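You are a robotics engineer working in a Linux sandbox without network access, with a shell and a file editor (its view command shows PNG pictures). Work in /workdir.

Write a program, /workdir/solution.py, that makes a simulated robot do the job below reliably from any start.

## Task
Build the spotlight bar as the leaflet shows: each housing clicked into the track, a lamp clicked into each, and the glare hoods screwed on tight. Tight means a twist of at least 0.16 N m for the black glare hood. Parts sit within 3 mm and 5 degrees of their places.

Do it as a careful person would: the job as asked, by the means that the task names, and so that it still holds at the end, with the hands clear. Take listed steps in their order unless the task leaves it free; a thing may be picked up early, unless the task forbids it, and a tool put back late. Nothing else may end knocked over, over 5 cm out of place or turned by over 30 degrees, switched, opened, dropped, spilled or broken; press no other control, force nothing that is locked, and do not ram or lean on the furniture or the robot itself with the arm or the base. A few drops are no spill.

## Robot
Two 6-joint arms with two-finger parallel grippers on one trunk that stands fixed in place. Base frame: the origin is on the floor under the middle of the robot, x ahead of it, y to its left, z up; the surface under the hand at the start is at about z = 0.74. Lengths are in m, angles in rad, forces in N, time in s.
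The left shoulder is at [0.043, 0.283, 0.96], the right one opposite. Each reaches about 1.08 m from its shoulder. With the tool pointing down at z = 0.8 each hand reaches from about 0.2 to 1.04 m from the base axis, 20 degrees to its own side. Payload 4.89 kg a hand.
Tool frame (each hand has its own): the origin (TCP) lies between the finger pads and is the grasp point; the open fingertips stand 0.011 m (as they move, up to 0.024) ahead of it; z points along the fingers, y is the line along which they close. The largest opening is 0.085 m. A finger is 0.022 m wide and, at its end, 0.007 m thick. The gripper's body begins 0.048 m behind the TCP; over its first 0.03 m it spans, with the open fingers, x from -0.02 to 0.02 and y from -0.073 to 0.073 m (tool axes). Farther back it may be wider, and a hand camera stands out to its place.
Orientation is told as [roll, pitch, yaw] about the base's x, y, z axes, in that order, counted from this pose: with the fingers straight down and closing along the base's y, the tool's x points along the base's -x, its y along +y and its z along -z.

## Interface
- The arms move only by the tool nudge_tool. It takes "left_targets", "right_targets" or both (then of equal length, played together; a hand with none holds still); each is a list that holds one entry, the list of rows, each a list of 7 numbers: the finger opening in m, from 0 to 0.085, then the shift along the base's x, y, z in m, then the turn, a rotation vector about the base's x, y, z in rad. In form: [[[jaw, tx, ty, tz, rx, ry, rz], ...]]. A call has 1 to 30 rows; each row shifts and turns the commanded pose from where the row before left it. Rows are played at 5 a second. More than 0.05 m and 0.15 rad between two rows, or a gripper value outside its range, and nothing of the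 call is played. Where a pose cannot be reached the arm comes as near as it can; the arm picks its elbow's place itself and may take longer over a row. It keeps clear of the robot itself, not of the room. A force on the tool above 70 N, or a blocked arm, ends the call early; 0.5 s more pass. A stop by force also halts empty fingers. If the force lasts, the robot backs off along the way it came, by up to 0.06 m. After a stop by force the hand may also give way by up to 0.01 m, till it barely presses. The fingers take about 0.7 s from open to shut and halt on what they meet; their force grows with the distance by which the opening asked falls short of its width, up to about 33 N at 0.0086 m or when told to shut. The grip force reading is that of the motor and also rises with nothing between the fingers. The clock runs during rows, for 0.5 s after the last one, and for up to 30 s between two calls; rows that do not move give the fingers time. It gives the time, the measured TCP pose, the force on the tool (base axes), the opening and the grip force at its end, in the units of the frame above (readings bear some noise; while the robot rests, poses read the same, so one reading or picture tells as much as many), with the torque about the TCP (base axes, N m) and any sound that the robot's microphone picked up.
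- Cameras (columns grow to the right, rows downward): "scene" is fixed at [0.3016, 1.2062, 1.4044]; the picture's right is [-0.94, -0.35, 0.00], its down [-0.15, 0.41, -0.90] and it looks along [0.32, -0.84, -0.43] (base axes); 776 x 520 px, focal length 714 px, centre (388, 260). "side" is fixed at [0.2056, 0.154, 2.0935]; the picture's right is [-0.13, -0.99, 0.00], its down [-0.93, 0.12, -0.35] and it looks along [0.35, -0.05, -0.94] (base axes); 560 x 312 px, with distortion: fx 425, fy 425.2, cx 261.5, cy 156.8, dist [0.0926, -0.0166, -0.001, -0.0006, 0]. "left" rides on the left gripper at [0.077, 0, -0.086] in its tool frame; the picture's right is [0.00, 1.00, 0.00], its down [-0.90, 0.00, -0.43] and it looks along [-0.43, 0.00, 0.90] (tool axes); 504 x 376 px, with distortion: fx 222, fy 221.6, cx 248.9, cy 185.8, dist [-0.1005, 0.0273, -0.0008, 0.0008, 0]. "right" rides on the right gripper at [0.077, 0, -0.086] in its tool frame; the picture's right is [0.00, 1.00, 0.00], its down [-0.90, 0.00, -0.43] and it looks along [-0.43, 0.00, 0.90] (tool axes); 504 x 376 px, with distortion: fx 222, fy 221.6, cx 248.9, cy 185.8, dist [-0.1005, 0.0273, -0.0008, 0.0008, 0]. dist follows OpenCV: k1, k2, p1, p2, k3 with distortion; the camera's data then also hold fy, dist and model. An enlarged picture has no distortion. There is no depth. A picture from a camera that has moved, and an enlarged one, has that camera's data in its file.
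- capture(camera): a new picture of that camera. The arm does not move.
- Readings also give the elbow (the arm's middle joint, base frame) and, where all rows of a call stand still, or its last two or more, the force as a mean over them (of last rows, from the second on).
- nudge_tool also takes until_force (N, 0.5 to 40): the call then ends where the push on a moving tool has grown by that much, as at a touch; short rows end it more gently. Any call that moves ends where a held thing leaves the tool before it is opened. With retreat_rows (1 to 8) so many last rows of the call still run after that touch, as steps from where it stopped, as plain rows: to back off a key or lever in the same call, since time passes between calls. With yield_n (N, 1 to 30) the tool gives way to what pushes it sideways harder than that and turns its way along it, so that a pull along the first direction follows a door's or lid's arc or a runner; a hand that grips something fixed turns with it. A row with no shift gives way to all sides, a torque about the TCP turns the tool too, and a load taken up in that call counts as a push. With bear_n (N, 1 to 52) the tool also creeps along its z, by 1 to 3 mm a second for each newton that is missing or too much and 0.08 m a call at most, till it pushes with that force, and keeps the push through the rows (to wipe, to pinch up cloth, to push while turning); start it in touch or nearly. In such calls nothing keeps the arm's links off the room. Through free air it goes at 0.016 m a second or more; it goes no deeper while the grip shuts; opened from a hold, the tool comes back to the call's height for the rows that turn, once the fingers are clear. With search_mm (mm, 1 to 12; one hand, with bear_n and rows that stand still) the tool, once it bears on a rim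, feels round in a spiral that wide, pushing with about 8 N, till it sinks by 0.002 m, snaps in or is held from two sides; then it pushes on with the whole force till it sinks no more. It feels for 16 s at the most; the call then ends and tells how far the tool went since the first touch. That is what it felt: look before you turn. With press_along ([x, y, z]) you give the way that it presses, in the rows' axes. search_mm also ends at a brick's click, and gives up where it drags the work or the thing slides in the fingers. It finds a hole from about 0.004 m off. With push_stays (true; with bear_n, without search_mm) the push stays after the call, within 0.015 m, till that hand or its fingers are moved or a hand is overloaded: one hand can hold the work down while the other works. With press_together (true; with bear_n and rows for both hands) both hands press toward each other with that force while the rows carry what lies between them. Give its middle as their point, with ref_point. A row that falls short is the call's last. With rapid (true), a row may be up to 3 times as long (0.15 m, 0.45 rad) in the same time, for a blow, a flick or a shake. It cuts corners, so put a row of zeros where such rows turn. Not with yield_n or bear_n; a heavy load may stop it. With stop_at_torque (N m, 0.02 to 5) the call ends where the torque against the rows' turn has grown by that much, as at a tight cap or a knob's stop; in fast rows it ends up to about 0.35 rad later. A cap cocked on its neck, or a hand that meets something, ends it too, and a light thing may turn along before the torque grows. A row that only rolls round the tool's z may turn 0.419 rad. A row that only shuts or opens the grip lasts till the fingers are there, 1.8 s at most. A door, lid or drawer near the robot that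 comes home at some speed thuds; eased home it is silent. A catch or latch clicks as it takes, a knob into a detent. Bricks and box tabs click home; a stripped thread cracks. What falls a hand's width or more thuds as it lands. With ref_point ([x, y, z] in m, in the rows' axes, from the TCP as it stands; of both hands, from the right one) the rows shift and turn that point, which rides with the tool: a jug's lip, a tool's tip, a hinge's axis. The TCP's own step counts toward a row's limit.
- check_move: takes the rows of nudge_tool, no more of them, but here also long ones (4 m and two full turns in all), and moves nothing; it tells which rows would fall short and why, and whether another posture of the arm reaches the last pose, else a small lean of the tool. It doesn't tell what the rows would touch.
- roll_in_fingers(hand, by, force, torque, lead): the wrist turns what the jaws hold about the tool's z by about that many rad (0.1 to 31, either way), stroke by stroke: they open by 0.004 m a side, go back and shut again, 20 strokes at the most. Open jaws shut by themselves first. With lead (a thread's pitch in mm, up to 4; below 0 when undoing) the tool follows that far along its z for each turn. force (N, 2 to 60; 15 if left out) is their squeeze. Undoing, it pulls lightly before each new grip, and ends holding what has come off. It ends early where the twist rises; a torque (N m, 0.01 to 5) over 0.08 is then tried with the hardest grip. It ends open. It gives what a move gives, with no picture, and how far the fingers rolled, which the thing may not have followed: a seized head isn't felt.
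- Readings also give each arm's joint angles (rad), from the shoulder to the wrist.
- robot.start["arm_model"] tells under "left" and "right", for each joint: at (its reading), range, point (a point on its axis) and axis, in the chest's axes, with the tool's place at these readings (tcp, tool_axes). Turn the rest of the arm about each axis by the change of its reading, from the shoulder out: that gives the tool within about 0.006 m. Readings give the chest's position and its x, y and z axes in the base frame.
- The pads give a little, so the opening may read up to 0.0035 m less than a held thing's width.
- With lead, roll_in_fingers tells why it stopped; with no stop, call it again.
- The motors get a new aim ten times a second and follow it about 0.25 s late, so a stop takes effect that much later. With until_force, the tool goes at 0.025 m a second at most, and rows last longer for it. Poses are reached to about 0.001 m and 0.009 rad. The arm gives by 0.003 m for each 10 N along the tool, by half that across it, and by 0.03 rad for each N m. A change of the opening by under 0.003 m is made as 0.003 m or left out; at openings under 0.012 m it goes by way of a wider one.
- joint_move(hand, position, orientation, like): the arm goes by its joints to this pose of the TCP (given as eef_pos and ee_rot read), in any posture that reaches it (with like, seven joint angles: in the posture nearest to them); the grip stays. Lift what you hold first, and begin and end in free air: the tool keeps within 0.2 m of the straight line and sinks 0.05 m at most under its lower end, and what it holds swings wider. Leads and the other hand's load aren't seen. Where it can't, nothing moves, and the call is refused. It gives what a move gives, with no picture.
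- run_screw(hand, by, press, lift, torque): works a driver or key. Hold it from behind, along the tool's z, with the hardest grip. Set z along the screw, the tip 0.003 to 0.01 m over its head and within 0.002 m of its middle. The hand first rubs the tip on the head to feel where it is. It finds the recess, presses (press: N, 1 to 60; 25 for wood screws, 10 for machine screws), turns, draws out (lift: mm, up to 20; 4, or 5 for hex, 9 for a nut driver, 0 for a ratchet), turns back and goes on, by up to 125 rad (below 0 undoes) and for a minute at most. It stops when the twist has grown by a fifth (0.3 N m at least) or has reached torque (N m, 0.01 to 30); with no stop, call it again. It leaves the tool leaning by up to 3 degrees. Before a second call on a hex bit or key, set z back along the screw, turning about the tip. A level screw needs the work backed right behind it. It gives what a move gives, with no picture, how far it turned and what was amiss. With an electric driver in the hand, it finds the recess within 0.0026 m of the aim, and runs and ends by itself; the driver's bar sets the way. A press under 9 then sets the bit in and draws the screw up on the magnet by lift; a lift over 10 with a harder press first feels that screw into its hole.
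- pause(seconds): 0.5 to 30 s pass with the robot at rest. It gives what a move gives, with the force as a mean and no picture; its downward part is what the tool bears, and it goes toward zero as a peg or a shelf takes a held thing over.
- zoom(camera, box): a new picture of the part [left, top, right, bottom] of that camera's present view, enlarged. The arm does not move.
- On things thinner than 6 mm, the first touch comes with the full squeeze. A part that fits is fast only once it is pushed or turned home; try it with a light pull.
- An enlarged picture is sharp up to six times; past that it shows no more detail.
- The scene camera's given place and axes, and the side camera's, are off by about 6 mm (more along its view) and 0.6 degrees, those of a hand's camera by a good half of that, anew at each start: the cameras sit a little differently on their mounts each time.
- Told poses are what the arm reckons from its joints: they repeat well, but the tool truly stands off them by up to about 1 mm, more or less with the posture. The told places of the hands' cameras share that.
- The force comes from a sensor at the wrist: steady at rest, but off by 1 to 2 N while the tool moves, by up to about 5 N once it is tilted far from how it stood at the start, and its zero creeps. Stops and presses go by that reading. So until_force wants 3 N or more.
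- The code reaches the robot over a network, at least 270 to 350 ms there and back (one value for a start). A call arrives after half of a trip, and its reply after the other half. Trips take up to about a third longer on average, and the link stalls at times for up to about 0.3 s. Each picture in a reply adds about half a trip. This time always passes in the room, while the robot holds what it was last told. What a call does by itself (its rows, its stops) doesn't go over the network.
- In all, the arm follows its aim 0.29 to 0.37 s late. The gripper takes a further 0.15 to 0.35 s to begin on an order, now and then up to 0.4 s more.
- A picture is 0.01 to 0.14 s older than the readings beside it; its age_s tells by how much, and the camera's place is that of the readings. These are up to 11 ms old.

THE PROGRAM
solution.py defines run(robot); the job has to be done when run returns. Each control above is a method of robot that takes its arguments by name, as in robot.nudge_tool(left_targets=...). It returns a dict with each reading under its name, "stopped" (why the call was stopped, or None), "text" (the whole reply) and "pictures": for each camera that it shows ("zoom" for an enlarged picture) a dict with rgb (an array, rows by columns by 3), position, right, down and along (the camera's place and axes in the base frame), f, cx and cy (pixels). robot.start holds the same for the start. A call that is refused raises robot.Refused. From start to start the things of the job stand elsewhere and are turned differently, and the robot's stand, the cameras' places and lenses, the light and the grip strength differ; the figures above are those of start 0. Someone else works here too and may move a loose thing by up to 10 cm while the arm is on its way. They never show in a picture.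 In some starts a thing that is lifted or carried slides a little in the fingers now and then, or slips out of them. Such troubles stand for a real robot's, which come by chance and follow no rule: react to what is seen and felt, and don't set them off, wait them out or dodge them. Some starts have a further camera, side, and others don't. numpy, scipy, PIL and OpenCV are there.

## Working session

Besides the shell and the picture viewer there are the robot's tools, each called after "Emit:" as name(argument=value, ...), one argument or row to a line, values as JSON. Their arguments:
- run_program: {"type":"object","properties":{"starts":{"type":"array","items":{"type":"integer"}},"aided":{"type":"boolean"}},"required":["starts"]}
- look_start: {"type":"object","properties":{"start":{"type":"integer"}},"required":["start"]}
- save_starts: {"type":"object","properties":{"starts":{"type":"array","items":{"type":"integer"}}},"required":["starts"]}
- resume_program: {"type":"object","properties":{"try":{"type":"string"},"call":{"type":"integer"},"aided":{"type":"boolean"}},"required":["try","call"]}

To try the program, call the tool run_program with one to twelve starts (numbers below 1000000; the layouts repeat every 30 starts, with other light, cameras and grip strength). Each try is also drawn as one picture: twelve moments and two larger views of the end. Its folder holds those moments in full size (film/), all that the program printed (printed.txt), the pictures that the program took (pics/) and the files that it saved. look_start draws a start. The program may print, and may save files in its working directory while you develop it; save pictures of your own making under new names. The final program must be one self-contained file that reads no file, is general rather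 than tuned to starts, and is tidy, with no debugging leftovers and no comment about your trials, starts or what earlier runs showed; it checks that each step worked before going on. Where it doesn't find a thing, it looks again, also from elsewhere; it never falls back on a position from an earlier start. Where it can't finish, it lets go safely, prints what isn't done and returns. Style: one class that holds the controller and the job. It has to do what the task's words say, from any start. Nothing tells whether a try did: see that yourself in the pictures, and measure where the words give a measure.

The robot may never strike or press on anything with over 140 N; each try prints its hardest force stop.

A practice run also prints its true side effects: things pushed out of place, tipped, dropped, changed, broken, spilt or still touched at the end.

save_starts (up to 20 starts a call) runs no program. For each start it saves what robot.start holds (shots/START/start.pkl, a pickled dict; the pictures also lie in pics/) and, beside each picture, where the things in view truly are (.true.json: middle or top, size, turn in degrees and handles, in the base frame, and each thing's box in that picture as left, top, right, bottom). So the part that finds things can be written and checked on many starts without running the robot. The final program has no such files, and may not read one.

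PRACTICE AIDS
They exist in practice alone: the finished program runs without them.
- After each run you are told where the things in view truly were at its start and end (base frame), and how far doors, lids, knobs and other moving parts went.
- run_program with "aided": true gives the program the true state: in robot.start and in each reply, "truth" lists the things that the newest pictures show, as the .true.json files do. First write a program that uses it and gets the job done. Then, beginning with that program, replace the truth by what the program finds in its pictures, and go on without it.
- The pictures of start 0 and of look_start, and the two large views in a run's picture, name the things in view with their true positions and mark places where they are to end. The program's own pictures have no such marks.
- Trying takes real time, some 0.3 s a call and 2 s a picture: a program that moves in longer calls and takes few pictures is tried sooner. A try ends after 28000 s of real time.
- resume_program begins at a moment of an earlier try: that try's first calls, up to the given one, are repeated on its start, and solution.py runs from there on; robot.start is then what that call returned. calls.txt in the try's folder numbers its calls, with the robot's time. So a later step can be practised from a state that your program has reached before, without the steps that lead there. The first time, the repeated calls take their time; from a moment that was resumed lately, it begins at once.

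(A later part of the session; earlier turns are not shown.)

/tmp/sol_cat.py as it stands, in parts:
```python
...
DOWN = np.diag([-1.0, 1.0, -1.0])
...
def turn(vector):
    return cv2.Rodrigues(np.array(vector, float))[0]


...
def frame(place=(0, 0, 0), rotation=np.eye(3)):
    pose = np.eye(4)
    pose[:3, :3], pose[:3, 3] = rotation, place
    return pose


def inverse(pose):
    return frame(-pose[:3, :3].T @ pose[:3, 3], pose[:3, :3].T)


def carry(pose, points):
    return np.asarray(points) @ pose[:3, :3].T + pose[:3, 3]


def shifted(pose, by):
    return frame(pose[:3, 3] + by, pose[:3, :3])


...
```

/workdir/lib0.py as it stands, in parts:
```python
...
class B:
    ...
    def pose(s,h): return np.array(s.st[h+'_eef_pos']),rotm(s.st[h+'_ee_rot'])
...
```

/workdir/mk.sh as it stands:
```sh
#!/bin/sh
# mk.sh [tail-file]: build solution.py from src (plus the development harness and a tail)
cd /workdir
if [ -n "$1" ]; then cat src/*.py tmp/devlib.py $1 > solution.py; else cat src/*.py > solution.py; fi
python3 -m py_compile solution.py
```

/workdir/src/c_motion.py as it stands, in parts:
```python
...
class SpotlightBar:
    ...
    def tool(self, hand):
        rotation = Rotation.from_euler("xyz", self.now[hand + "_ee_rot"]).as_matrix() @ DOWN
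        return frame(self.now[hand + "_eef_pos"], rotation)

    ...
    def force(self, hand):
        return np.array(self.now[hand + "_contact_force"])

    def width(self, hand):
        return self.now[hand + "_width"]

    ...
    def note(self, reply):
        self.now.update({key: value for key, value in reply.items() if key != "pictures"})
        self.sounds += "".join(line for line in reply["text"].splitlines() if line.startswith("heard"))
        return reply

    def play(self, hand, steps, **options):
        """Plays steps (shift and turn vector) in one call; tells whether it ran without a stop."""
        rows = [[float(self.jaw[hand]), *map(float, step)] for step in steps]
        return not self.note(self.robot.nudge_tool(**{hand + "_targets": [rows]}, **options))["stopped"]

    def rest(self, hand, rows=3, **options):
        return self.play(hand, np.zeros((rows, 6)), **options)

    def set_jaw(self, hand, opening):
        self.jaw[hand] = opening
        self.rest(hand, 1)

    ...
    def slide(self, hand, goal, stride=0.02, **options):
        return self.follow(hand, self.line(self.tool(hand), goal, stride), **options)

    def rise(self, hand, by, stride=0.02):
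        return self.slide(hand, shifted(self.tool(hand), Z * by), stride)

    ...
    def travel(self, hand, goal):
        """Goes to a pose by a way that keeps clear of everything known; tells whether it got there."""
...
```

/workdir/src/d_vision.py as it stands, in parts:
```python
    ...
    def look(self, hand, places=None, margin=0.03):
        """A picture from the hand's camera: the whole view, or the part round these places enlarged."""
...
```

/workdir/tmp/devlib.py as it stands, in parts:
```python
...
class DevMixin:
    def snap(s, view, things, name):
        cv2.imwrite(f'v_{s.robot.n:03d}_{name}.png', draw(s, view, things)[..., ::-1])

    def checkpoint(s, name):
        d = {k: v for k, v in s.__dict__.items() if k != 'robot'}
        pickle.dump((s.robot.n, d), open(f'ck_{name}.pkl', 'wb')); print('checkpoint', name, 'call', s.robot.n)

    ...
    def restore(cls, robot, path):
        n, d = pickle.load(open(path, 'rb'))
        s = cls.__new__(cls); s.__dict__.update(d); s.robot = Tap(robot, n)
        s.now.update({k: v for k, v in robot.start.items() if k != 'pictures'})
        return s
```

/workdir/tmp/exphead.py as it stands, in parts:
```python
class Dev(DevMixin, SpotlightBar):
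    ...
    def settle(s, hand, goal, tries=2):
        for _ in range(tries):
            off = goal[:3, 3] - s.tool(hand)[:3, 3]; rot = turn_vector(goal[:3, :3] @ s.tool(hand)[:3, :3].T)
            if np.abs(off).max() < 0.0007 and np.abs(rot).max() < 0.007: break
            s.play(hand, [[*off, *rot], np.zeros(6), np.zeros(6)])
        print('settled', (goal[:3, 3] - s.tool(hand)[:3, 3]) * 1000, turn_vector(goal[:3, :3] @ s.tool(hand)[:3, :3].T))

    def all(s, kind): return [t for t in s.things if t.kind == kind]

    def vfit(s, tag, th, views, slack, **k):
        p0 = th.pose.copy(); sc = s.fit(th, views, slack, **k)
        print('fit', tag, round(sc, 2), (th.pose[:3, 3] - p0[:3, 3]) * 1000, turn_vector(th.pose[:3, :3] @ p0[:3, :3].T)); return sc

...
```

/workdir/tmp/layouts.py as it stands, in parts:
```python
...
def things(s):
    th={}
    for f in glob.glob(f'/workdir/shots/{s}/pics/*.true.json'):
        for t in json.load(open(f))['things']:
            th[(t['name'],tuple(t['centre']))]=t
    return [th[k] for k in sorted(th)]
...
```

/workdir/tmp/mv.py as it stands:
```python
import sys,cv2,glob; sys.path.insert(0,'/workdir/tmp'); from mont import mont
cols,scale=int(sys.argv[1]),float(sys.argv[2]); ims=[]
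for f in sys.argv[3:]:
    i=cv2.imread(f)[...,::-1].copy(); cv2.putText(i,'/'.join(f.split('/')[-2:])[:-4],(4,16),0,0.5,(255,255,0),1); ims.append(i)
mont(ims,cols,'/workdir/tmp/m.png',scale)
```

View /workdir/tmp/m.png

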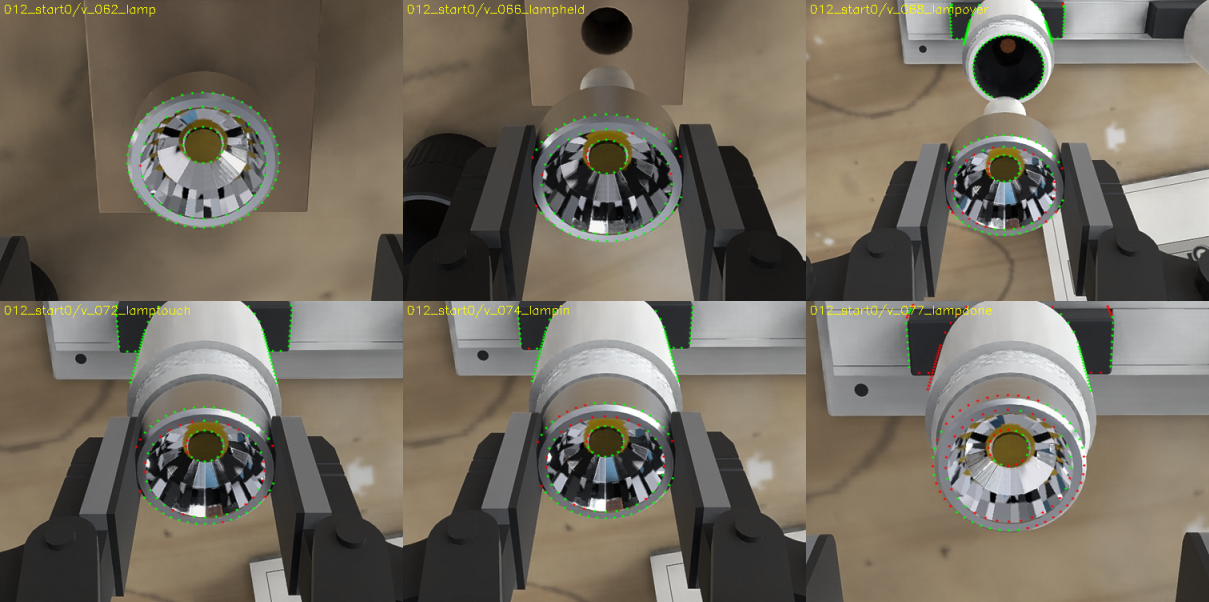

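```bash
cd /workdir
cat >> tmp/exphead.py <<'E'

    def hood(S, hand, D, H, yaw=0.0, err=(0, 0, 0)):
        R = turn(Z * yaw) @ DOWN
        S.jaw[hand] = 0.07
        G = frame(carry(D.pose, Z * 0.040), R)
        assert S.travel(hand, shifted(G, 0.06 * Z))
        v = S.look(hand, carry(D.pose, [Z * 0.0, Z * 0.045]), 0.04); S.vfit('hood', D, [v], (.005, .0005, .001, .001)); S.snap(v, [D], 'hood')
        G = frame(carry(D.pose, Z * 0.040), R)
        print(S.slide(hand, G, until_force=6)); S.settle(hand, G)
        S.set_jaw(hand, 0.038); print('w', S.width(hand))
        D.in_hand = inverse(S.tool(hand)) @ D.pose; S.held[hand] = D; S.things[:] = [t for t in S.things if t is not D]
        S.rise(hand, 0.06); D.pose = S.tool(hand) @ D.in_hand
        v = S.look(hand, carry(D.pose, [Z * 0.0, Z * 0.046]), 0.03); S.vfit('hoodheld', D, [v], (.002, .002, .01, .001)); S.snap(v, [D], 'hoodheld')
        T = frame(carry(H.pose, Z * 0.092) - R @ D.in_hand[:3, 3], R)
        assert S.travel(hand, shifted(T, 0.07 * Z)); D.pose = S.tool(hand) @ D.in_hand
        v = S.look(hand, carry(H.pose, [Z * 0.0, Z * 0.19]), 0.03); S.vfit('mouth', H, [v], (.002, .0003, .001, .001), hiding=[D]); S.snap(v, [H, D], 'hoodover')
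        T = frame(carry(H.pose, Z * 0.092) - R @ D.in_hand[:3, 3] + err, R)
        S.settle(hand, shifted(T, 0.032 * Z)); S.sounds = ''
        S.slide(hand, shifted(S.tool(hand), -0.04 * Z), stride=0.003, until_force=4)
        print('touch', (S.tool(hand)[:3, 3] - T[:3, 3]) * 1000, S.force(hand), S.sounds)
        D.pose = S.tool(hand) @ D.in_hand; v = S.look(hand, carry(H.pose, [Z * 0.09, Z * 0.14]), 0.035); S.snap(v, [H, D], 'hoodtouch')
        S.T = T
E
cat tmp/exphead.py > tmp/exp3.py; cat >> tmp/exp3.py <<'E'


def run(robot):
    S = Dev.restore(robot, '/workdir/runs/012_start0/ck_l1.pkl'); hand = 'right'
    H = min((t for t in S.all('housing') if t.pose[2, 2] > 0.9), key=lambda t: t.pose[1, 3])
    S.all('lamp')[-1].pose = H.pose @ frame(Z * 0.073)
    D = min(S.all('hood'), key=lambda t: t.pose[1, 3])
    S.hood(hand, D, H); S.checkpoint('on'); T = S.T
    def show(tag): print(tag, np.round((S.tool(hand)[:3, 3] - T[:3, 3]) * 1000, 1), S.force(hand), S.now[hand + '_torque'], S.width(hand), S.sounds)
    for k in range(10):
        o = S.note(S.robot.roll_in_fingers(hand=hand, by=3.14, force=20, torque=0.1, lead=2.0)); show(k)
        print([l for l in o['text'].split('\n') if not l.startswith(('left_', 'right_', 'clock', 'chest')) and 'joints allow' not in l])
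        if k in (0, 3, 9): v = S.look(hand, carry(H.pose, [Z * 0.0, Z * 0.14]), 0.035); S.snap(v, [H], 'hoodroll')
E
./mk.sh tmp/exp3.py
```

```text
(no output)
```

Emit:
resume_program(
  try="012_start0",
  call=53,
  aided=true,
)

```text
start 0: the program crashed; ended at 138 s after 0 calls; force stops 0; side effects: sb spot3 is still touched; picture: runs/013_start0/film.png
truly, at the start (base frame, m): white lighting track middle [0.756, 0.08, 0.753], turned 79.0 degrees; white spot housing middle [0.505, 0.395, 0.762], turned -166.0 degrees; white spot housing middle [0.876, 0.455, 0.762], turned 162.0 degrees; white spot housing middle [0.639, 0.374, 0.762], turned -135.0 degrees; reflector lamp middle [0.665, -0.221, 0.782], turned -118.0 degrees; reflector lamp middle [0.724, -0.253, 0.782], turned -118.0 degrees; reflector lamp middle [0.784, -0.286, 0.782], turned -118.0 degrees; black glare hood middle [0.767, 0.377, 0.762], turned -146.0 degrees; black glare hood middle [0.58, 0.009, 0.762], turned 132.0 degrees; black glare hood middle [0.622, -0.111, 0.762], turned 90.0 degrees; wooden lamp block middle [0.724, -0.253, 0.757], turned -118.0 degrees
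truly, at the end (base frame, m): white lighting track middle [0.756, 0.08, 0.753], turned 79.0 degrees; white spot housing middle [0.756, 0.08, 0.8], turned 78.0 degrees; white spot housing middle [0.876, 0.455, 0.762], turned 162.0 degrees; white spot housing middle [0.731, -0.042, 0.84], turned 79.0 degrees; reflector lamp middle [0.665, -0.221, 0.782], turned -118.0 degrees; reflector lamp middle [0.724, -0.253, 0.782], turned -118.0 degrees; reflector lamp middle [0.784, -0.286, 0.782], turned -118.0 degrees; black glare hood middle [0.767, 0.377, 0.762], turned -146.0 degrees; black glare hood middle [0.58, 0.009, 0.762], turned 132.0 degrees; black glare hood middle [0.622, -0.111, 0.762], turned 90.0 degrees; wooden lamp block middle [0.724, -0.253, 0.757], turned -118.0 degrees; leaflet middle [0.988, 0.163, 0.873], turned -89.0 degrees
Traceback (most recent call last):
  File "solution.py", line 895, in run
    S.hood(hand, D, H); S.checkpoint('on'); T = S.T
    ~~~~~~^^^^^^^^^^^^
  File "solution.py", line 871, in hood
    assert S.travel(hand, shifted(G, 0.06 * Z))
           ~~~~~~~~^^^^^^^^^^^^^^^^^^^^^^^^^^^^
AssertionError
```

```bash
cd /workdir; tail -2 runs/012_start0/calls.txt
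```

```text
76 193.7 s nudge_tool
77 194.1 s zoom
```

Emit:
resume_program(
  try="012_start0",
  call=77,
  aided=true,
)

```text
start 0: the program ran to its end; ended at 400 s after 25 calls; force stops 0; side effects: none; picture: runs/014_start0/film.png
truly, at the start (base frame, m): white lighting track middle [0.756, 0.08, 0.753], turned 79.0 degrees; white spot housing middle [0.505, 0.395, 0.762], turned -166.0 degrees; white spot housing middle [0.876, 0.455, 0.762], turned 162.0 degrees; white spot housing middle [0.639, 0.374, 0.762], turned -135.0 degrees; reflector lamp middle [0.665, -0.221, 0.782], turned -118.0 degrees; reflector lamp middle [0.724, -0.253, 0.782], turned -118.0 degrees; reflector lamp middle [0.784, -0.286, 0.782], turned -118.0 degrees; black glare hood middle [0.767, 0.377, 0.762], turned -146.0 degrees; black glare hood middle [0.58, 0.009, 0.762], turned 132.0 degrees; black glare hood middle [0.622, -0.111, 0.762], turned 90.0 degrees; wooden lamp block middle [0.724, -0.253, 0.757], turned -118.0 degrees
truly, at the end (base frame, m): white lighting track middle [0.756, 0.08, 0.753], turned 78.0 degrees; white spot housing middle [0.756, 0.08, 0.8], turned 78.0 degrees; white spot housing middle [0.876, 0.455, 0.762], turned 162.0 degrees; white spot housing middle [0.731, -0.042, 0.8], turned 79.0 degrees; reflector lamp middle [0.731, -0.042, 0.844], turned 78.0 degrees; reflector lamp middle [0.724, -0.253, 0.783], turned -118.0 degrees; reflector lamp middle [0.784, -0.286, 0.783], turned -118.0 degrees; black glare hood middle [0.767, 0.377, 0.762], turned -146.0 degrees; black glare hood middle [0.58, 0.009, 0.762], turned 132.0 degrees; black glare hood middle [0.731, -0.042, 0.863], turned 95.0 degrees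; wooden lamp block middle [0.724, -0.253, 0.757], turned -118.0 degrees; leaflet middle [0.988, 0.163, 0.873], turned -89.0 degrees
fit hood 0.96 [-0.4714  0.7219 -0.8468] [ 0.0001 -0.0001  0.    ]
True
settled [-0.1746 -0.6802  0.2532] [-0.     0.003 -0.003]
w 0.0489
fit hoodheld 0.81 [-0.1947  0.3762  0.4952] [ 0.0127  0.0032 -0.    ]
fit mouth 0.67 [ 0.4499  0.1731 -0.0316] [-0.0004  0.0003  0.0002]
settled [-0.3694 -0.3427  0.1766] [-0.005 -0.002 -0.001]
touch [-0.1306  0.1427  4.0234] [ 0.1 -0.4  1.1] 
checkpoint on call 89
0 [-0.6  0.   3.6] [-0.1  0.2 -0.2] [-0.04, -0.01, -0.01] 0.0729 
['fingers rolled: 3.142', 'strokes: 3']
1 [-0.1 -0.2  3.3] [ 0.1  0.2 -0.1] [-0.05, 0.03, -0.02] 0.0729 
['fingers rolled: 3.142', 'strokes: 3']
2 [-0.1 -0.3  3.2] [0.1 0.  0.1] [-0.02, 0.0, -0.01] 0.0721 
['fingers rolled: 3.142', 'strokes: 3']
3 [-0.  -0.4  3.1] [-0.1  0.2 -0.1] [-0.03, -0.01, -0.01] 0.0732 
['fingers rolled: 3.142', 'strokes: 3']
4 [ 0.1 -0.7  3.1] [0.1 0.3 0.1] [-0.06, 0.01, 0.0] 0.0732 
['fingers rolled: 3.142', 'strokes: 3']
5 [-0.  -0.6  3.6] [0.4 0.2 0.2] [-0.05, 0.05, 0.0] 0.0732 
['fingers rolled: 2.286', 'strokes: 4', 'stopped: the twist at the wrist rose to the torque asked for']
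6 [-0.  -0.6  3.9] [ 0.3 -0.2 -0.3] [0.03, 0.04, -0.01] 0.0729 
['fingers rolled: 0.0', 'strokes: 2', 'stopped: the twist at the wrist rose to the torque asked for']
7 [-0.  -0.9  4.4] [-0.1  0.1 -0.1] [-0.02, -0.01, -0.01] 0.0729 
['fingers rolled: 0.0', 'strokes: 2', 'stopped: the twist at the wrist rose to the torque asked for']
8 [ 0.1 -0.8  4.8] [-0.2  0.1 -0.4] [0.0, -0.03, -0.01] 0.0724 
['fingers rolled: 0.0', 'strokes: 2', 'stopped: the twist at the wrist rose to the torque asked for']
9 [ 0.5 -0.6  5. ] [ 0.1  0.1 -0.1] [-0.02, 0.01, -0.02] 0.0716 
['fingers rolled: 0.0', 'strokes: 2', 'stopped: the twist at the wrist rose to the torque asked for']
```

```bash
cd /workdir; python3 tmp/mv.py 3 0.8 $(ls runs/014_start0/v_*hood*.png | head -6); tail -14 runs/014_start0/tap.txt | cut -c1-200
```

```text
89 zoom right
90 t=236.5 roll_in_fingers right {'hand': 'right', 'by': 3.14, 'force': 20, 'torque': 0.1, 'lead': 2.0} -> p[0.7294, -0.0415, 0.8825] r[0.006, 0.002, -0.004] F[-0.1, 0.2, -0.2] T[-0.04, -0.01, -0.01] 
91 zoom right
92 t=256.6 roll_in_fingers right {'hand': 'right', 'by': 3.14, 'force': 20, 'torque': 0.1, 'lead': 2.0} -> p[0.7299, -0.0417, 0.8822] r[0.014, -0.002, -0.002] F[0.1, 0.2, -0.1] T[-0.05, 0.03, -0.02] w
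93 t=275.7 roll_in_fingers right {'hand': 'right', 'by': 3.14, 'force': 20, 'torque': 0.1, 'lead': 2.0} -> p[0.7299, -0.0418, 0.8821] r[0.033, 0.005, 0.0] F[0.1, 0.0, 0.1] T[-0.02, 0.0, -0.01] w0.0721
94 t=296.5 roll_in_fingers right {'hand': 'right', 'by': 3.14, 'force': 20, 'torque': 0.1, 'lead': 2.0} -> p[0.73, -0.0419, 0.882] r[0.029, 0.009, -0.002] F[-0.1, 0.2, -0.1] T[-0.03, -0.01, -0.01] w0.
95 zoom right
96 t=316.6 roll_in_fingers right {'hand': 'right', 'by': 3.14, 'force': 20, 'torque': 0.1, 'lead': 2.0} -> p[0.7301, -0.0422, 0.882] r[0.044, 0.005, 0.002] F[0.1, 0.3, 0.1] T[-0.06, 0.01, 0.0] w0.0732
97 t=344.6 roll_in_fingers right {'hand': 'right', 'by': 3.14, 'force': 20, 'torque': 0.1, 'lead': 2.0} -> p[0.73, -0.0421, 0.8825] r[0.032, -0.007, 0.327] F[0.4, 0.2, 0.2] T[-0.05, 0.05, 0.0] w0.0732
98 t=358.4 roll_in_fingers right {'hand': 'right', 'by': 3.14, 'force': 20, 'torque': 0.1, 'lead': 2.0} -> p[0.73, -0.0421, 0.8828] r[0.03, -0.007, 0.324] F[0.3, -0.2, -0.3] T[0.03, 0.04, -0.01] w0.07
99 t=372.2 roll_in_fingers right {'hand': 'right', 'by': 3.14, 'force': 20, 'torque': 0.1, 'lead': 2.0} -> p[0.73, -0.0424, 0.8833] r[0.028, -0.007, 0.33] F[-0.1, 0.1, -0.1] T[-0.02, -0.01, -0.01] w0.
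100 t=385.7 roll_in_fingers right {'hand': 'right', 'by': 3.14, 'force': 20, 'torque': 0.1, 'lead': 2.0} -> p[0.7301, -0.0423, 0.8837] r[0.024, -0.005, 0.323] F[-0.2, 0.1, -0.4] T[0.0, -0.03, -0.01] w
101 t=398.9 roll_in_fingers right {'hand': 'right', 'by': 3.14, 'force': 20, 'torque': 0.1, 'lead': 2.0} -> p[0.7305, -0.0421, 0.8839] r[0.016, -0.002, 0.326] F[0.1, 0.1, -0.1] T[-0.02, 0.01, -0.02] w
102 zoom right
```

View /workdir/tmp/m.png

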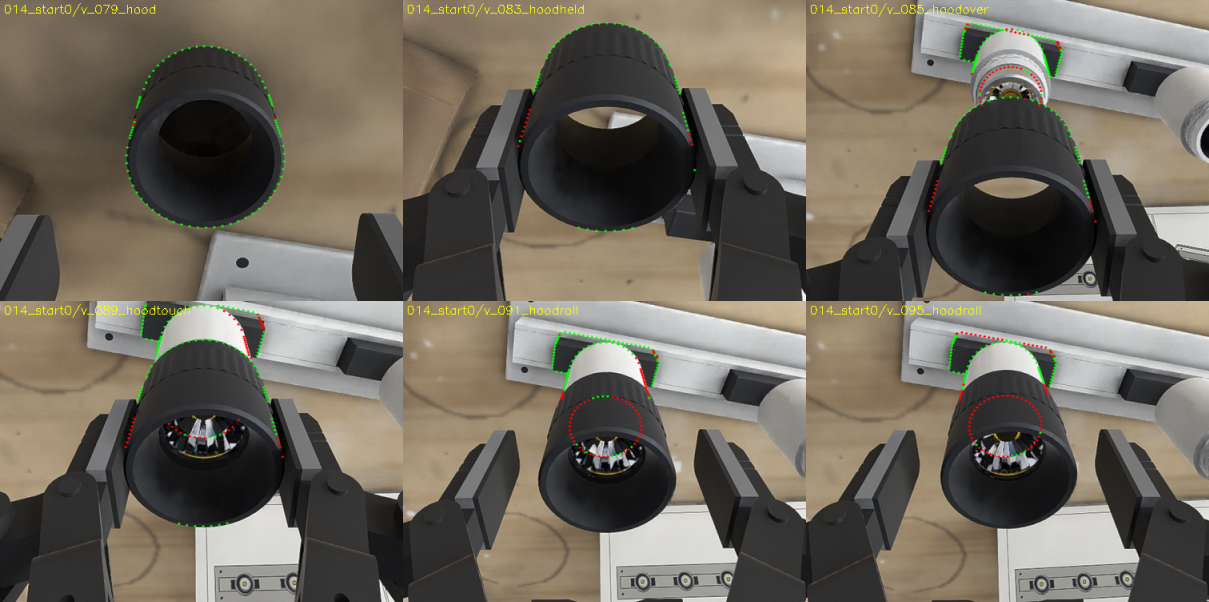

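```bash
cd /workdir; cat tmp/exphead.py > tmp/exp3.py; cat >> tmp/exp3.py <<'E'


def run(robot):
    S = Dev.restore(robot, '/workdir/runs/014_start0/ck_on.pkl'); hand = 'right'; T = S.T
    def show(tag): print(tag, np.round((S.tool(hand)[:3, 3] - T[:3, 3]) * 1000, 1), S.now[hand + '_ee_rot'], S.force(hand), S.now[hand + '_torque'], S.width(hand), S.sounds)
    o = S.note(S.robot.roll_in_fingers(hand=hand, by=25, force=20, torque=0.06, lead=1.5)); show('roll')
    print([l for l in o['text'].split('\n') if not l.startswith(('left_', 'right_', 'clock', 'chest')) and 'joints allow' not in l], [k for k in o if not k.startswith(('left','right'))])
    S.jaw[hand] = 0.07; S.slide(hand, frame(T[:3, 3], turn(Z * 0.8) @ DOWN)); show('open')
    S.checkpoint('seated')
    S.set_jaw(hand, 0.038); S.rest(hand); show('shut')
    for k in range(30):
        S.play(hand, [[0, 0, 0, 0, 0, -0.05]] + [np.zeros(6)] * 3); show(k)
        if S.sounds: break
    S.set_jaw(hand, 0.07)
E
./mk.sh tmp/exp3.py
```

```text
(no output)
```

Emit:
resume_program(
  try="014_start0",
  call=89,
  aided=true,
)

```text
start 0: the program ran to its end; ended at 344 s after 35 calls; force stops 0; side effects: none; picture: runs/015_start0/film.png
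truly, at the start (base frame, m): white lighting track middle [0.756, 0.08, 0.753], turned 79.0 degrees; white spot housing middle [0.505, 0.395, 0.762], turned -166.0 degrees; white spot housing middle [0.876, 0.455, 0.762], turned 162.0 degrees; white spot housing middle [0.639, 0.374, 0.762], turned -135.0 degrees; reflector lamp middle [0.665, -0.221, 0.782], turned -118.0 degrees; reflector lamp middle [0.724, -0.253, 0.782], turned -118.0 degrees; reflector lamp middle [0.784, -0.286, 0.782], turned -118.0 degrees; black glare hood middle [0.767, 0.377, 0.762], turned -146.0 degrees; black glare hood middle [0.58, 0.009, 0.762], turned 132.0 degrees; black glare hood middle [0.622, -0.111, 0.762], turned 90.0 degrees; wooden lamp block middle [0.724, -0.253, 0.757], turned -118.0 degrees
truly, at the end (base frame, m): white lighting track middle [0.756, 0.081, 0.753], turned 78.0 degrees; white spot housing middle [0.756, 0.081, 0.8], turned 78.0 degrees; white spot housing middle [0.876, 0.455, 0.762], turned 162.0 degrees; white spot housing middle [0.73, -0.041, 0.8], turned 79.0 degrees; reflector lamp middle [0.73, -0.041, 0.844], turned 78.0 degrees; reflector lamp middle [0.724, -0.253, 0.783], turned -118.0 degrees; reflector lamp middle [0.784, -0.286, 0.783], turned -118.0 degrees; black glare hood middle [0.767, 0.377, 0.762], turned -146.0 degrees; black glare hood middle [0.58, 0.009, 0.762], turned 132.0 degrees; black glare hood middle [0.73, -0.041, 0.863], turned -125.0 degrees; wooden lamp block middle [0.724, -0.253, 0.757], turned -118.0 degrees; leaflet middle [0.988, 0.163, 0.873], turned -89.0 degrees
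 0.002, 0.696] [0.4 0.2 0.4] [-0.06, 0.03, 0.03] 0.0489 
2 [ 1.1  0.8 -0.5] [-0.005, 0.002, 0.65] [0.1 0.1 0.1] [-0.03, -0.02, 0.03] 0.0489 
3 [ 1.2  0.8 -0.5] [-0.005, 0.001, 0.6] [ 0.3 -0.2 -0.1] [0.0, -0.01, 0.02] 0.0489 
4 [ 1.2  0.7 -0.5] [-0.005, 0.001, 0.548] [0.3 0.1 0. ] [-0.04, 0.01, 0.02] 0.0489 
5 [ 1.2  0.7 -0.5] [-0.006, 0.002, 0.499] [ 0.4  0.2 -0.2] [-0.03, 0.04, 0.01] 0.0489 
6 [ 1.2  0.7 -0.5] [-0.005, 0.001, 0.452] [0.2 0.1 0.1] [-0.05, 0.0, 0.03] 0.0489 
7 [ 1.3  0.6 -0.5] [-0.005, 0.002, 0.398] [ 0.1 -0.1  0.1] [-0.02, -0.02, 0.02] 0.0489 
8 [ 1.3  0.5 -0.5] [-0.005, 0.002, 0.351] [ 0.2  0.1 -0.3] [-0.06, 0.0, 0.03] 0.0489 
9 [ 1.3  0.5 -0.6] [-0.005, 0.002, 0.304] [ 0.   0.1 -0.1] [-0.05, -0.04, 0.01] 0.0489 
10 [ 1.3  0.4 -0.6] [-0.005, 0.002, 0.251] [0.1 0.1 0.2] [-0.05, 0.0, 0.03] 0.0489 
11 [ 1.4  0.4 -0.6] [-0.005, 0.002, 0.201] [ 0.1 -0.1  0. ] [0.0, 0.0, 0.04] 0.0489 
12 [ 1.4  0.3 -0.6] [-0.005, 0.002, 0.146] [-0.1  0.2  0. ] [-0.05, -0.04, 0.02] 0.0489 
13 [ 1.4  0.2 -0.6] [-0.004, 0.002, 0.102] [ 0.  -0.1  0.3] [0.01, -0.01, 0.04] 0.0489 
14 [ 1.4  0.2 -0.6] [-0.004, 0.002, 0.047] [0.2 0.  0.3] [-0.03, 0.02, 0.01] 0.0489 
15 [ 1.4  0.2 -0.6] [-0.005, 0.002, 0.001] [ 0.1 -0.7  0.2] [0.02, -0.02, 0.03] 0.0489 
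16 [ 1.4  0.2 -0.6] [-0.005, 0.002, -0.049] [ 0.8 -2.6  0.2] [-0.04, -0.02, 0.04] 0.0489 
17 [ 1.3  0.2 -0.7] [-0.006, 0.0, -0.099] [ 0.7 -2.8  0. ] [-0.01, -0.01, 0.02] 0.0489 
18 [ 1.3  0.2 -0.7] [-0.005, 0.0, -0.148] [ 0.4 -2.8 -0.1] [-0.02, -0.04, 0.03] 0.0489 
19 [ 1.3  0.1 -0.7] [-0.005, 0.0, -0.199] [ 0.6 -2.8  0.2] [0.01, -0.03, 0.03] 0.0489 
20 [ 1.2  0.1 -0.7] [-0.005, 0.0, -0.248] [ 0.5 -2.7  0.1] [-0.02, -0.04, 0.04] 0.0489 
21 [ 1.2  0.1 -0.7] [-0.005, 0.0, -0.298] [ 0.7 -3.1  0. ] [0.03, 0.01, 0.04] 0.0489 
22 [ 1.5  0.4 -0.7] [-0.005, 0.002, -0.346] [ 0.2 -0.4  0.4] [0.04, 0.01, 0.03] 0.0489 
23 [ 1.4  0.4 -0.7] [-0.003, 0.002, -0.4] [-0.1 -0.1  0.2] [-0.01, -0.02, 0.03] 0.0489 
24 [ 1.4  0.3 -0.7] [-0.003, 0.002, -0.449] [-0.1 -0.1  0.3] [-0.02, -0.01, 0.02] 0.0489 
25 [ 1.4  0.2 -0.8] [-0.004, 0.001, -0.501] [-0.1  0.  -0.2] [-0.02, -0.01, 0.03] 0.0489 
26 [ 1.4  0.2 -0.8] [-0.003, 0.002, -0.545] [-0.3  0.1 -0.2] [-0.05, -0.03, 0.02] 0.0489 
27 [ 1.3  0.2 -0.8] [-0.005, 0.0, -0.597] [ 0.5 -2.7  0. ] [-0.02, -0.03, 0.04] 0.0489 
28 [ 1.3  0.1 -0.8] [-0.003, 0.002, -0.644] [-0.1 -0.5 -0.1] [-0.01, 0.01, 0.02] 0.0489 
29 [ 1.2  0.1 -0.8] [-0.004, 0.002, -0.696] [-0.1 -0.4  0. ] [-0.03, -0.02, 0.03] 0.0489
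```

```bash
cd /workdir; head -7 runs/015_start0/printed.txt
```

```text
roll [-1.5  0.3  2.2] [0.018, 0.002, -2.267] [0.2 0.2 0.3] [-0.03, 0.03, -0.01] 0.0721 
['fingers rolled: 14.835', 'strokes: 6'] ['stopped', 'text', 'clock', 'chest position', 'chest axes', 'fingers rolled', 'strokes', 'truth', 'pictures']
open [ 1.1  0.5 -0.7] [-0.005, 0.002, 0.801] [ 0.   0.2 -0.1] [-0.04, -0.01, -0.01] 0.0721 
checkpoint seated call 91
shut [ 0.7  1.  -0.4] [-0.004, 0.002, 0.801] [-1.6  2.2  0.6] [0.0, 0.0, 0.0] 0.0489 
0 [ 1.1  0.9 -0.5] [-0.005, 0.002, 0.752] [-0.8  0.4 -0.1] [-0.04, -0.06, 0.02] 0.0489 
1 [ 1.1  0.9 -0.5] [-0.005, 0.002, 0.696] [0.4 0.2 0.4] [-0.06, 0.03, 0.03] 0.0489 
```

```bash
cd /workdir; cat tmp/exphead.py > tmp/exp3.py; cat >> tmp/exp3.py <<'E'


def run(robot):
    S = Dev.restore(robot, '/workdir/runs/015_start0/ck_seated.pkl'); hand = 'right'; T = S.T
    def show(tag): print(tag, np.round((S.tool(hand)[:3, 3] - T[:3, 3]) * 1000, 1), S.now[hand + '_ee_rot'][2], S.force(hand), S.now[hand + '_torque'][2], S.width(hand), S.sounds, (S.now['stopped'] or '')[:60])
    S.slide(hand, frame(T[:3, 3] + [.001,.0003,0], turn(Z * 2.5) @ DOWN)); show('open')
    S.set_jaw(hand, 0.038); S.rest(hand); show('shut')
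    S.play(hand, [[0, 0, 0, 0, 0, -0.15]] * 30, stop_at_torque=0.06); show('fast')
    S.rest(hand); show('rest'); S.checkpoint('snug')
    for k in range(30):
        S.play(hand, [[0, 0, 0, 0, 0, -0.04]] + [np.zeros(6)] * 3); show(k)
        if S.sounds: break
    S.set_jaw(hand, 0.07)
E
./mk.sh tmp/exp3.py
```

```text
(no output)
```

Emit:
resume_program(
  try="015_start0",
  call=91,
  aided=true,
)

```text
start 0: the program ran to its end; ended at 360 s after 36 calls; force stops 0; side effects: none; picture: runs/016_start0/film.png
truly, at the start (base frame, m): white lighting track middle [0.756, 0.08, 0.753], turned 79.0 degrees; white spot housing middle [0.505, 0.395, 0.762], turned -166.0 degrees; white spot housing middle [0.876, 0.455, 0.762], turned 162.0 degrees; white spot housing middle [0.639, 0.374, 0.762], turned -135.0 degrees; reflector lamp middle [0.665, -0.221, 0.782], turned -118.0 degrees; reflector lamp middle [0.724, -0.253, 0.782], turned -118.0 degrees; reflector lamp middle [0.784, -0.286, 0.782], turned -118.0 degrees; black glare hood middle [0.767, 0.377, 0.762], turned -146.0 degrees; black glare hood middle [0.58, 0.009, 0.762], turned 132.0 degrees; black glare hood middle [0.622, -0.111, 0.762], turned 90.0 degrees; wooden lamp block middle [0.724, -0.253, 0.757], turned -118.0 degrees
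truly, at the end (base frame, m): white lighting track middle [0.801, 0.055, 0.753], turned 54.0 degrees; white spot housing middle [0.801, 0.055, 0.8], turned 54.0 degrees; white spot housing middle [0.876, 0.455, 0.762], turned 162.0 degrees; white spot housing middle [0.727, -0.046, 0.8], turned 54.0 degrees; reflector lamp middle [0.727, -0.046, 0.844], turned 54.0 degrees; reflector lamp middle [0.724, -0.253, 0.783], turned -118.0 degrees; reflector lamp middle [0.784, -0.286, 0.783], turned -118.0 degrees; black glare hood middle [0.767, 0.377, 0.762], turned -146.0 degrees; black glare hood middle [0.58, 0.009, 0.762], turned 132.0 degrees; black glare hood middle [0.727, -0.046, 0.863], turned 65.0 degrees; wooden lamp block middle [0.724, -0.253, 0.757], turned -118.0 degrees; leaflet middle [1.044, 0.144, 0.873], turned -93.0 degrees
open [ 1.2  0.6 -0.6] 2.494 [0.3 0.1 0.2] -0.02 0.0721  
shut [ 0.9  0.1 -0.4] 2.494 [-1.4 -2.2  0.9] -0.02 0.0489  
fast [ 1.5  0.7 -1.5] -1.136 [-0.8  0.5  0.1] -0.09 0.0489  stopped in row 26 (right hand): the torque grew by the amoun
rest [ 1.5  0.7 -1.5] -1.129 [-0.7  0.  -0.1] -0.1 0.0489  
checkpoint snug call 96
0 [ 1.5  0.8 -1.5] -1.162 [-0.1  0.4  0. ] 0.11 0.0489  
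1 [ 1.5  0.8 -1.5] -1.206 [0.2 0.3 0.2] 0.14 0.0489  
2 [ 1.6  0.8 -1.5] -1.243 [0.5 0.  0.1] 0.17 0.0489  
3 [ 1.7  0.9 -1.5] -1.283 [0.5 0.4 0. ] 0.2 0.0489  
4 [ 1.7  0.9 -1.5] -1.323 [ 0.4  0.  -0.1] 0.22 0.0489  
5 [ 1.8  0.9 -1.5] -1.361 [0.7 0.  0. ] 0.24 0.0489  
6 [ 1.9  0.9 -1.5] -1.4 [ 0.7 -0.4  0. ] 0.28 0.0489  
7 [ 1.9  0.9 -1.5] -1.438 [0.7 0.  0. ] 0.3 0.0489  
8 [ 1.5  0.9 -1.5] -1.482 [-0.3 -0.1 -0.2] 0.29 0.0489  
9 [ 1.6  0.9 -1.5] -1.516 [ 0.1 -0.1  0.3] 0.29 0.0489  
10 [ 1.4  1.  -1.5] -1.553 [-0.7  0.   0.2] 0.55 0.0489  
11 [ 1.6  1.  -1.6] -1.595 [ 0.9 -0.4  0. ] 0.42 0.0489  
12 [ 1.7  1.  -1.6] -1.639 [ 0.9  0.1 -0.2] 0.33 0.0489  
13 [ 1.4  1.3 -1.3] -1.674 [-0.3  0.8  0.3] 0.57 0.0489  
14 [ 2.   0.1 -1.5] -1.716 [ 0.9 -1.   0.2] 0.34 0.0489  
15 [ 1.5  1.  -1.4] -1.753 [0.3 1.9 0.5] 0.51 0.0489  
16 [ 1.6  1.3 -1.3] -1.793 [0.5 1.8 0. ] 0.47 0.0489  
17 [ 2.1  0.  -1.4] -1.836 [ 0.6 -1.4  0. ] 0.36 0.0489  
18 [ 1.5  1.3 -1.3] -1.876 [1.1 2.2 0.2] 0.39 0.0483  
19 [ 1.1  1.  -1.2] -1.918 [-0.3 -0.1  0.1] 0.35 0.0483  
20 [ 1.5  1.3 -1.2] -1.955 [1.9 1.4 0.1] 0.34 0.0481  
21 [ 1.   1.1 -1.1] -1.995 [-0.8  2.8  0.1] 0.44 0.0475  
22 [ 0.8  0.3 -1. ] -2.03 [-2.4  0.9  0.2] 0.65 0.0473  
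23 [ 1.4  0.3 -1.3] -2.067 [0.5 0.  0.2] 0.69 0.0473  
24 [ 1.2  0.5 -1.4] -2.108 [-0.8  0.7  0.2] 0.61 0.0475  
25 [ 1.   0.7 -1.4] -2.145 [-0.4  0.   0. ] 0.8 0.0475  
26 [ 0.9  0.7 -1.4] -2.188 [-0.9  0.1  0.1] 0.58 0.0475  
27 [ 0.8  1.  -1.1] -2.225 [-0.6  2.6 -0.1] 0.83 0.0475  
28 [ 1.   0.2 -1.2] -2.271 [ 0.  -1.1 -0.1] 0.53 0.0475  
29 [ 0.8  0.6 -1.2] -2.306 [-0.1  1.3  0.2] 0.54 0.0475
```

```bash
cd /workdir; head -12 runs/016_start0/printed.txt
```

```text
open [ 1.2  0.6 -0.6] 2.494 [0.3 0.1 0.2] -0.02 0.0721  
shut [ 0.9  0.1 -0.4] 2.494 [-1.4 -2.2  0.9] -0.02 0.0489  
fast [ 1.5  0.7 -1.5] -1.136 [-0.8  0.5  0.1] -0.09 0.0489  stopped in row 26 (right hand): the torque grew by the amoun
rest [ 1.5  0.7 -1.5] -1.129 [-0.7  0.  -0.1] -0.1 0.0489  
checkpoint snug call 96
0 [ 1.5  0.8 -1.5] -1.162 [-0.1  0.4  0. ] 0.11 0.0489  
1 [ 1.5  0.8 -1.5] -1.206 [0.2 0.3 0.2] 0.14 0.0489  
2 [ 1.6  0.8 -1.5] -1.243 [0.5 0.  0.1] 0.17 0.0489  
3 [ 1.7  0.9 -1.5] -1.283 [0.5 0.4 0. ] 0.2 0.0489  
4 [ 1.7  0.9 -1.5] -1.323 [ 0.4  0.  -0.1] 0.22 0.0489  
5 [ 1.8  0.9 -1.5] -1.361 [0.7 0.  0. ] 0.24 0.0489  
6 [ 1.9  0.9 -1.5] -1.4 [ 0.7 -0.4  0. ] 0.28 0.0489  
```

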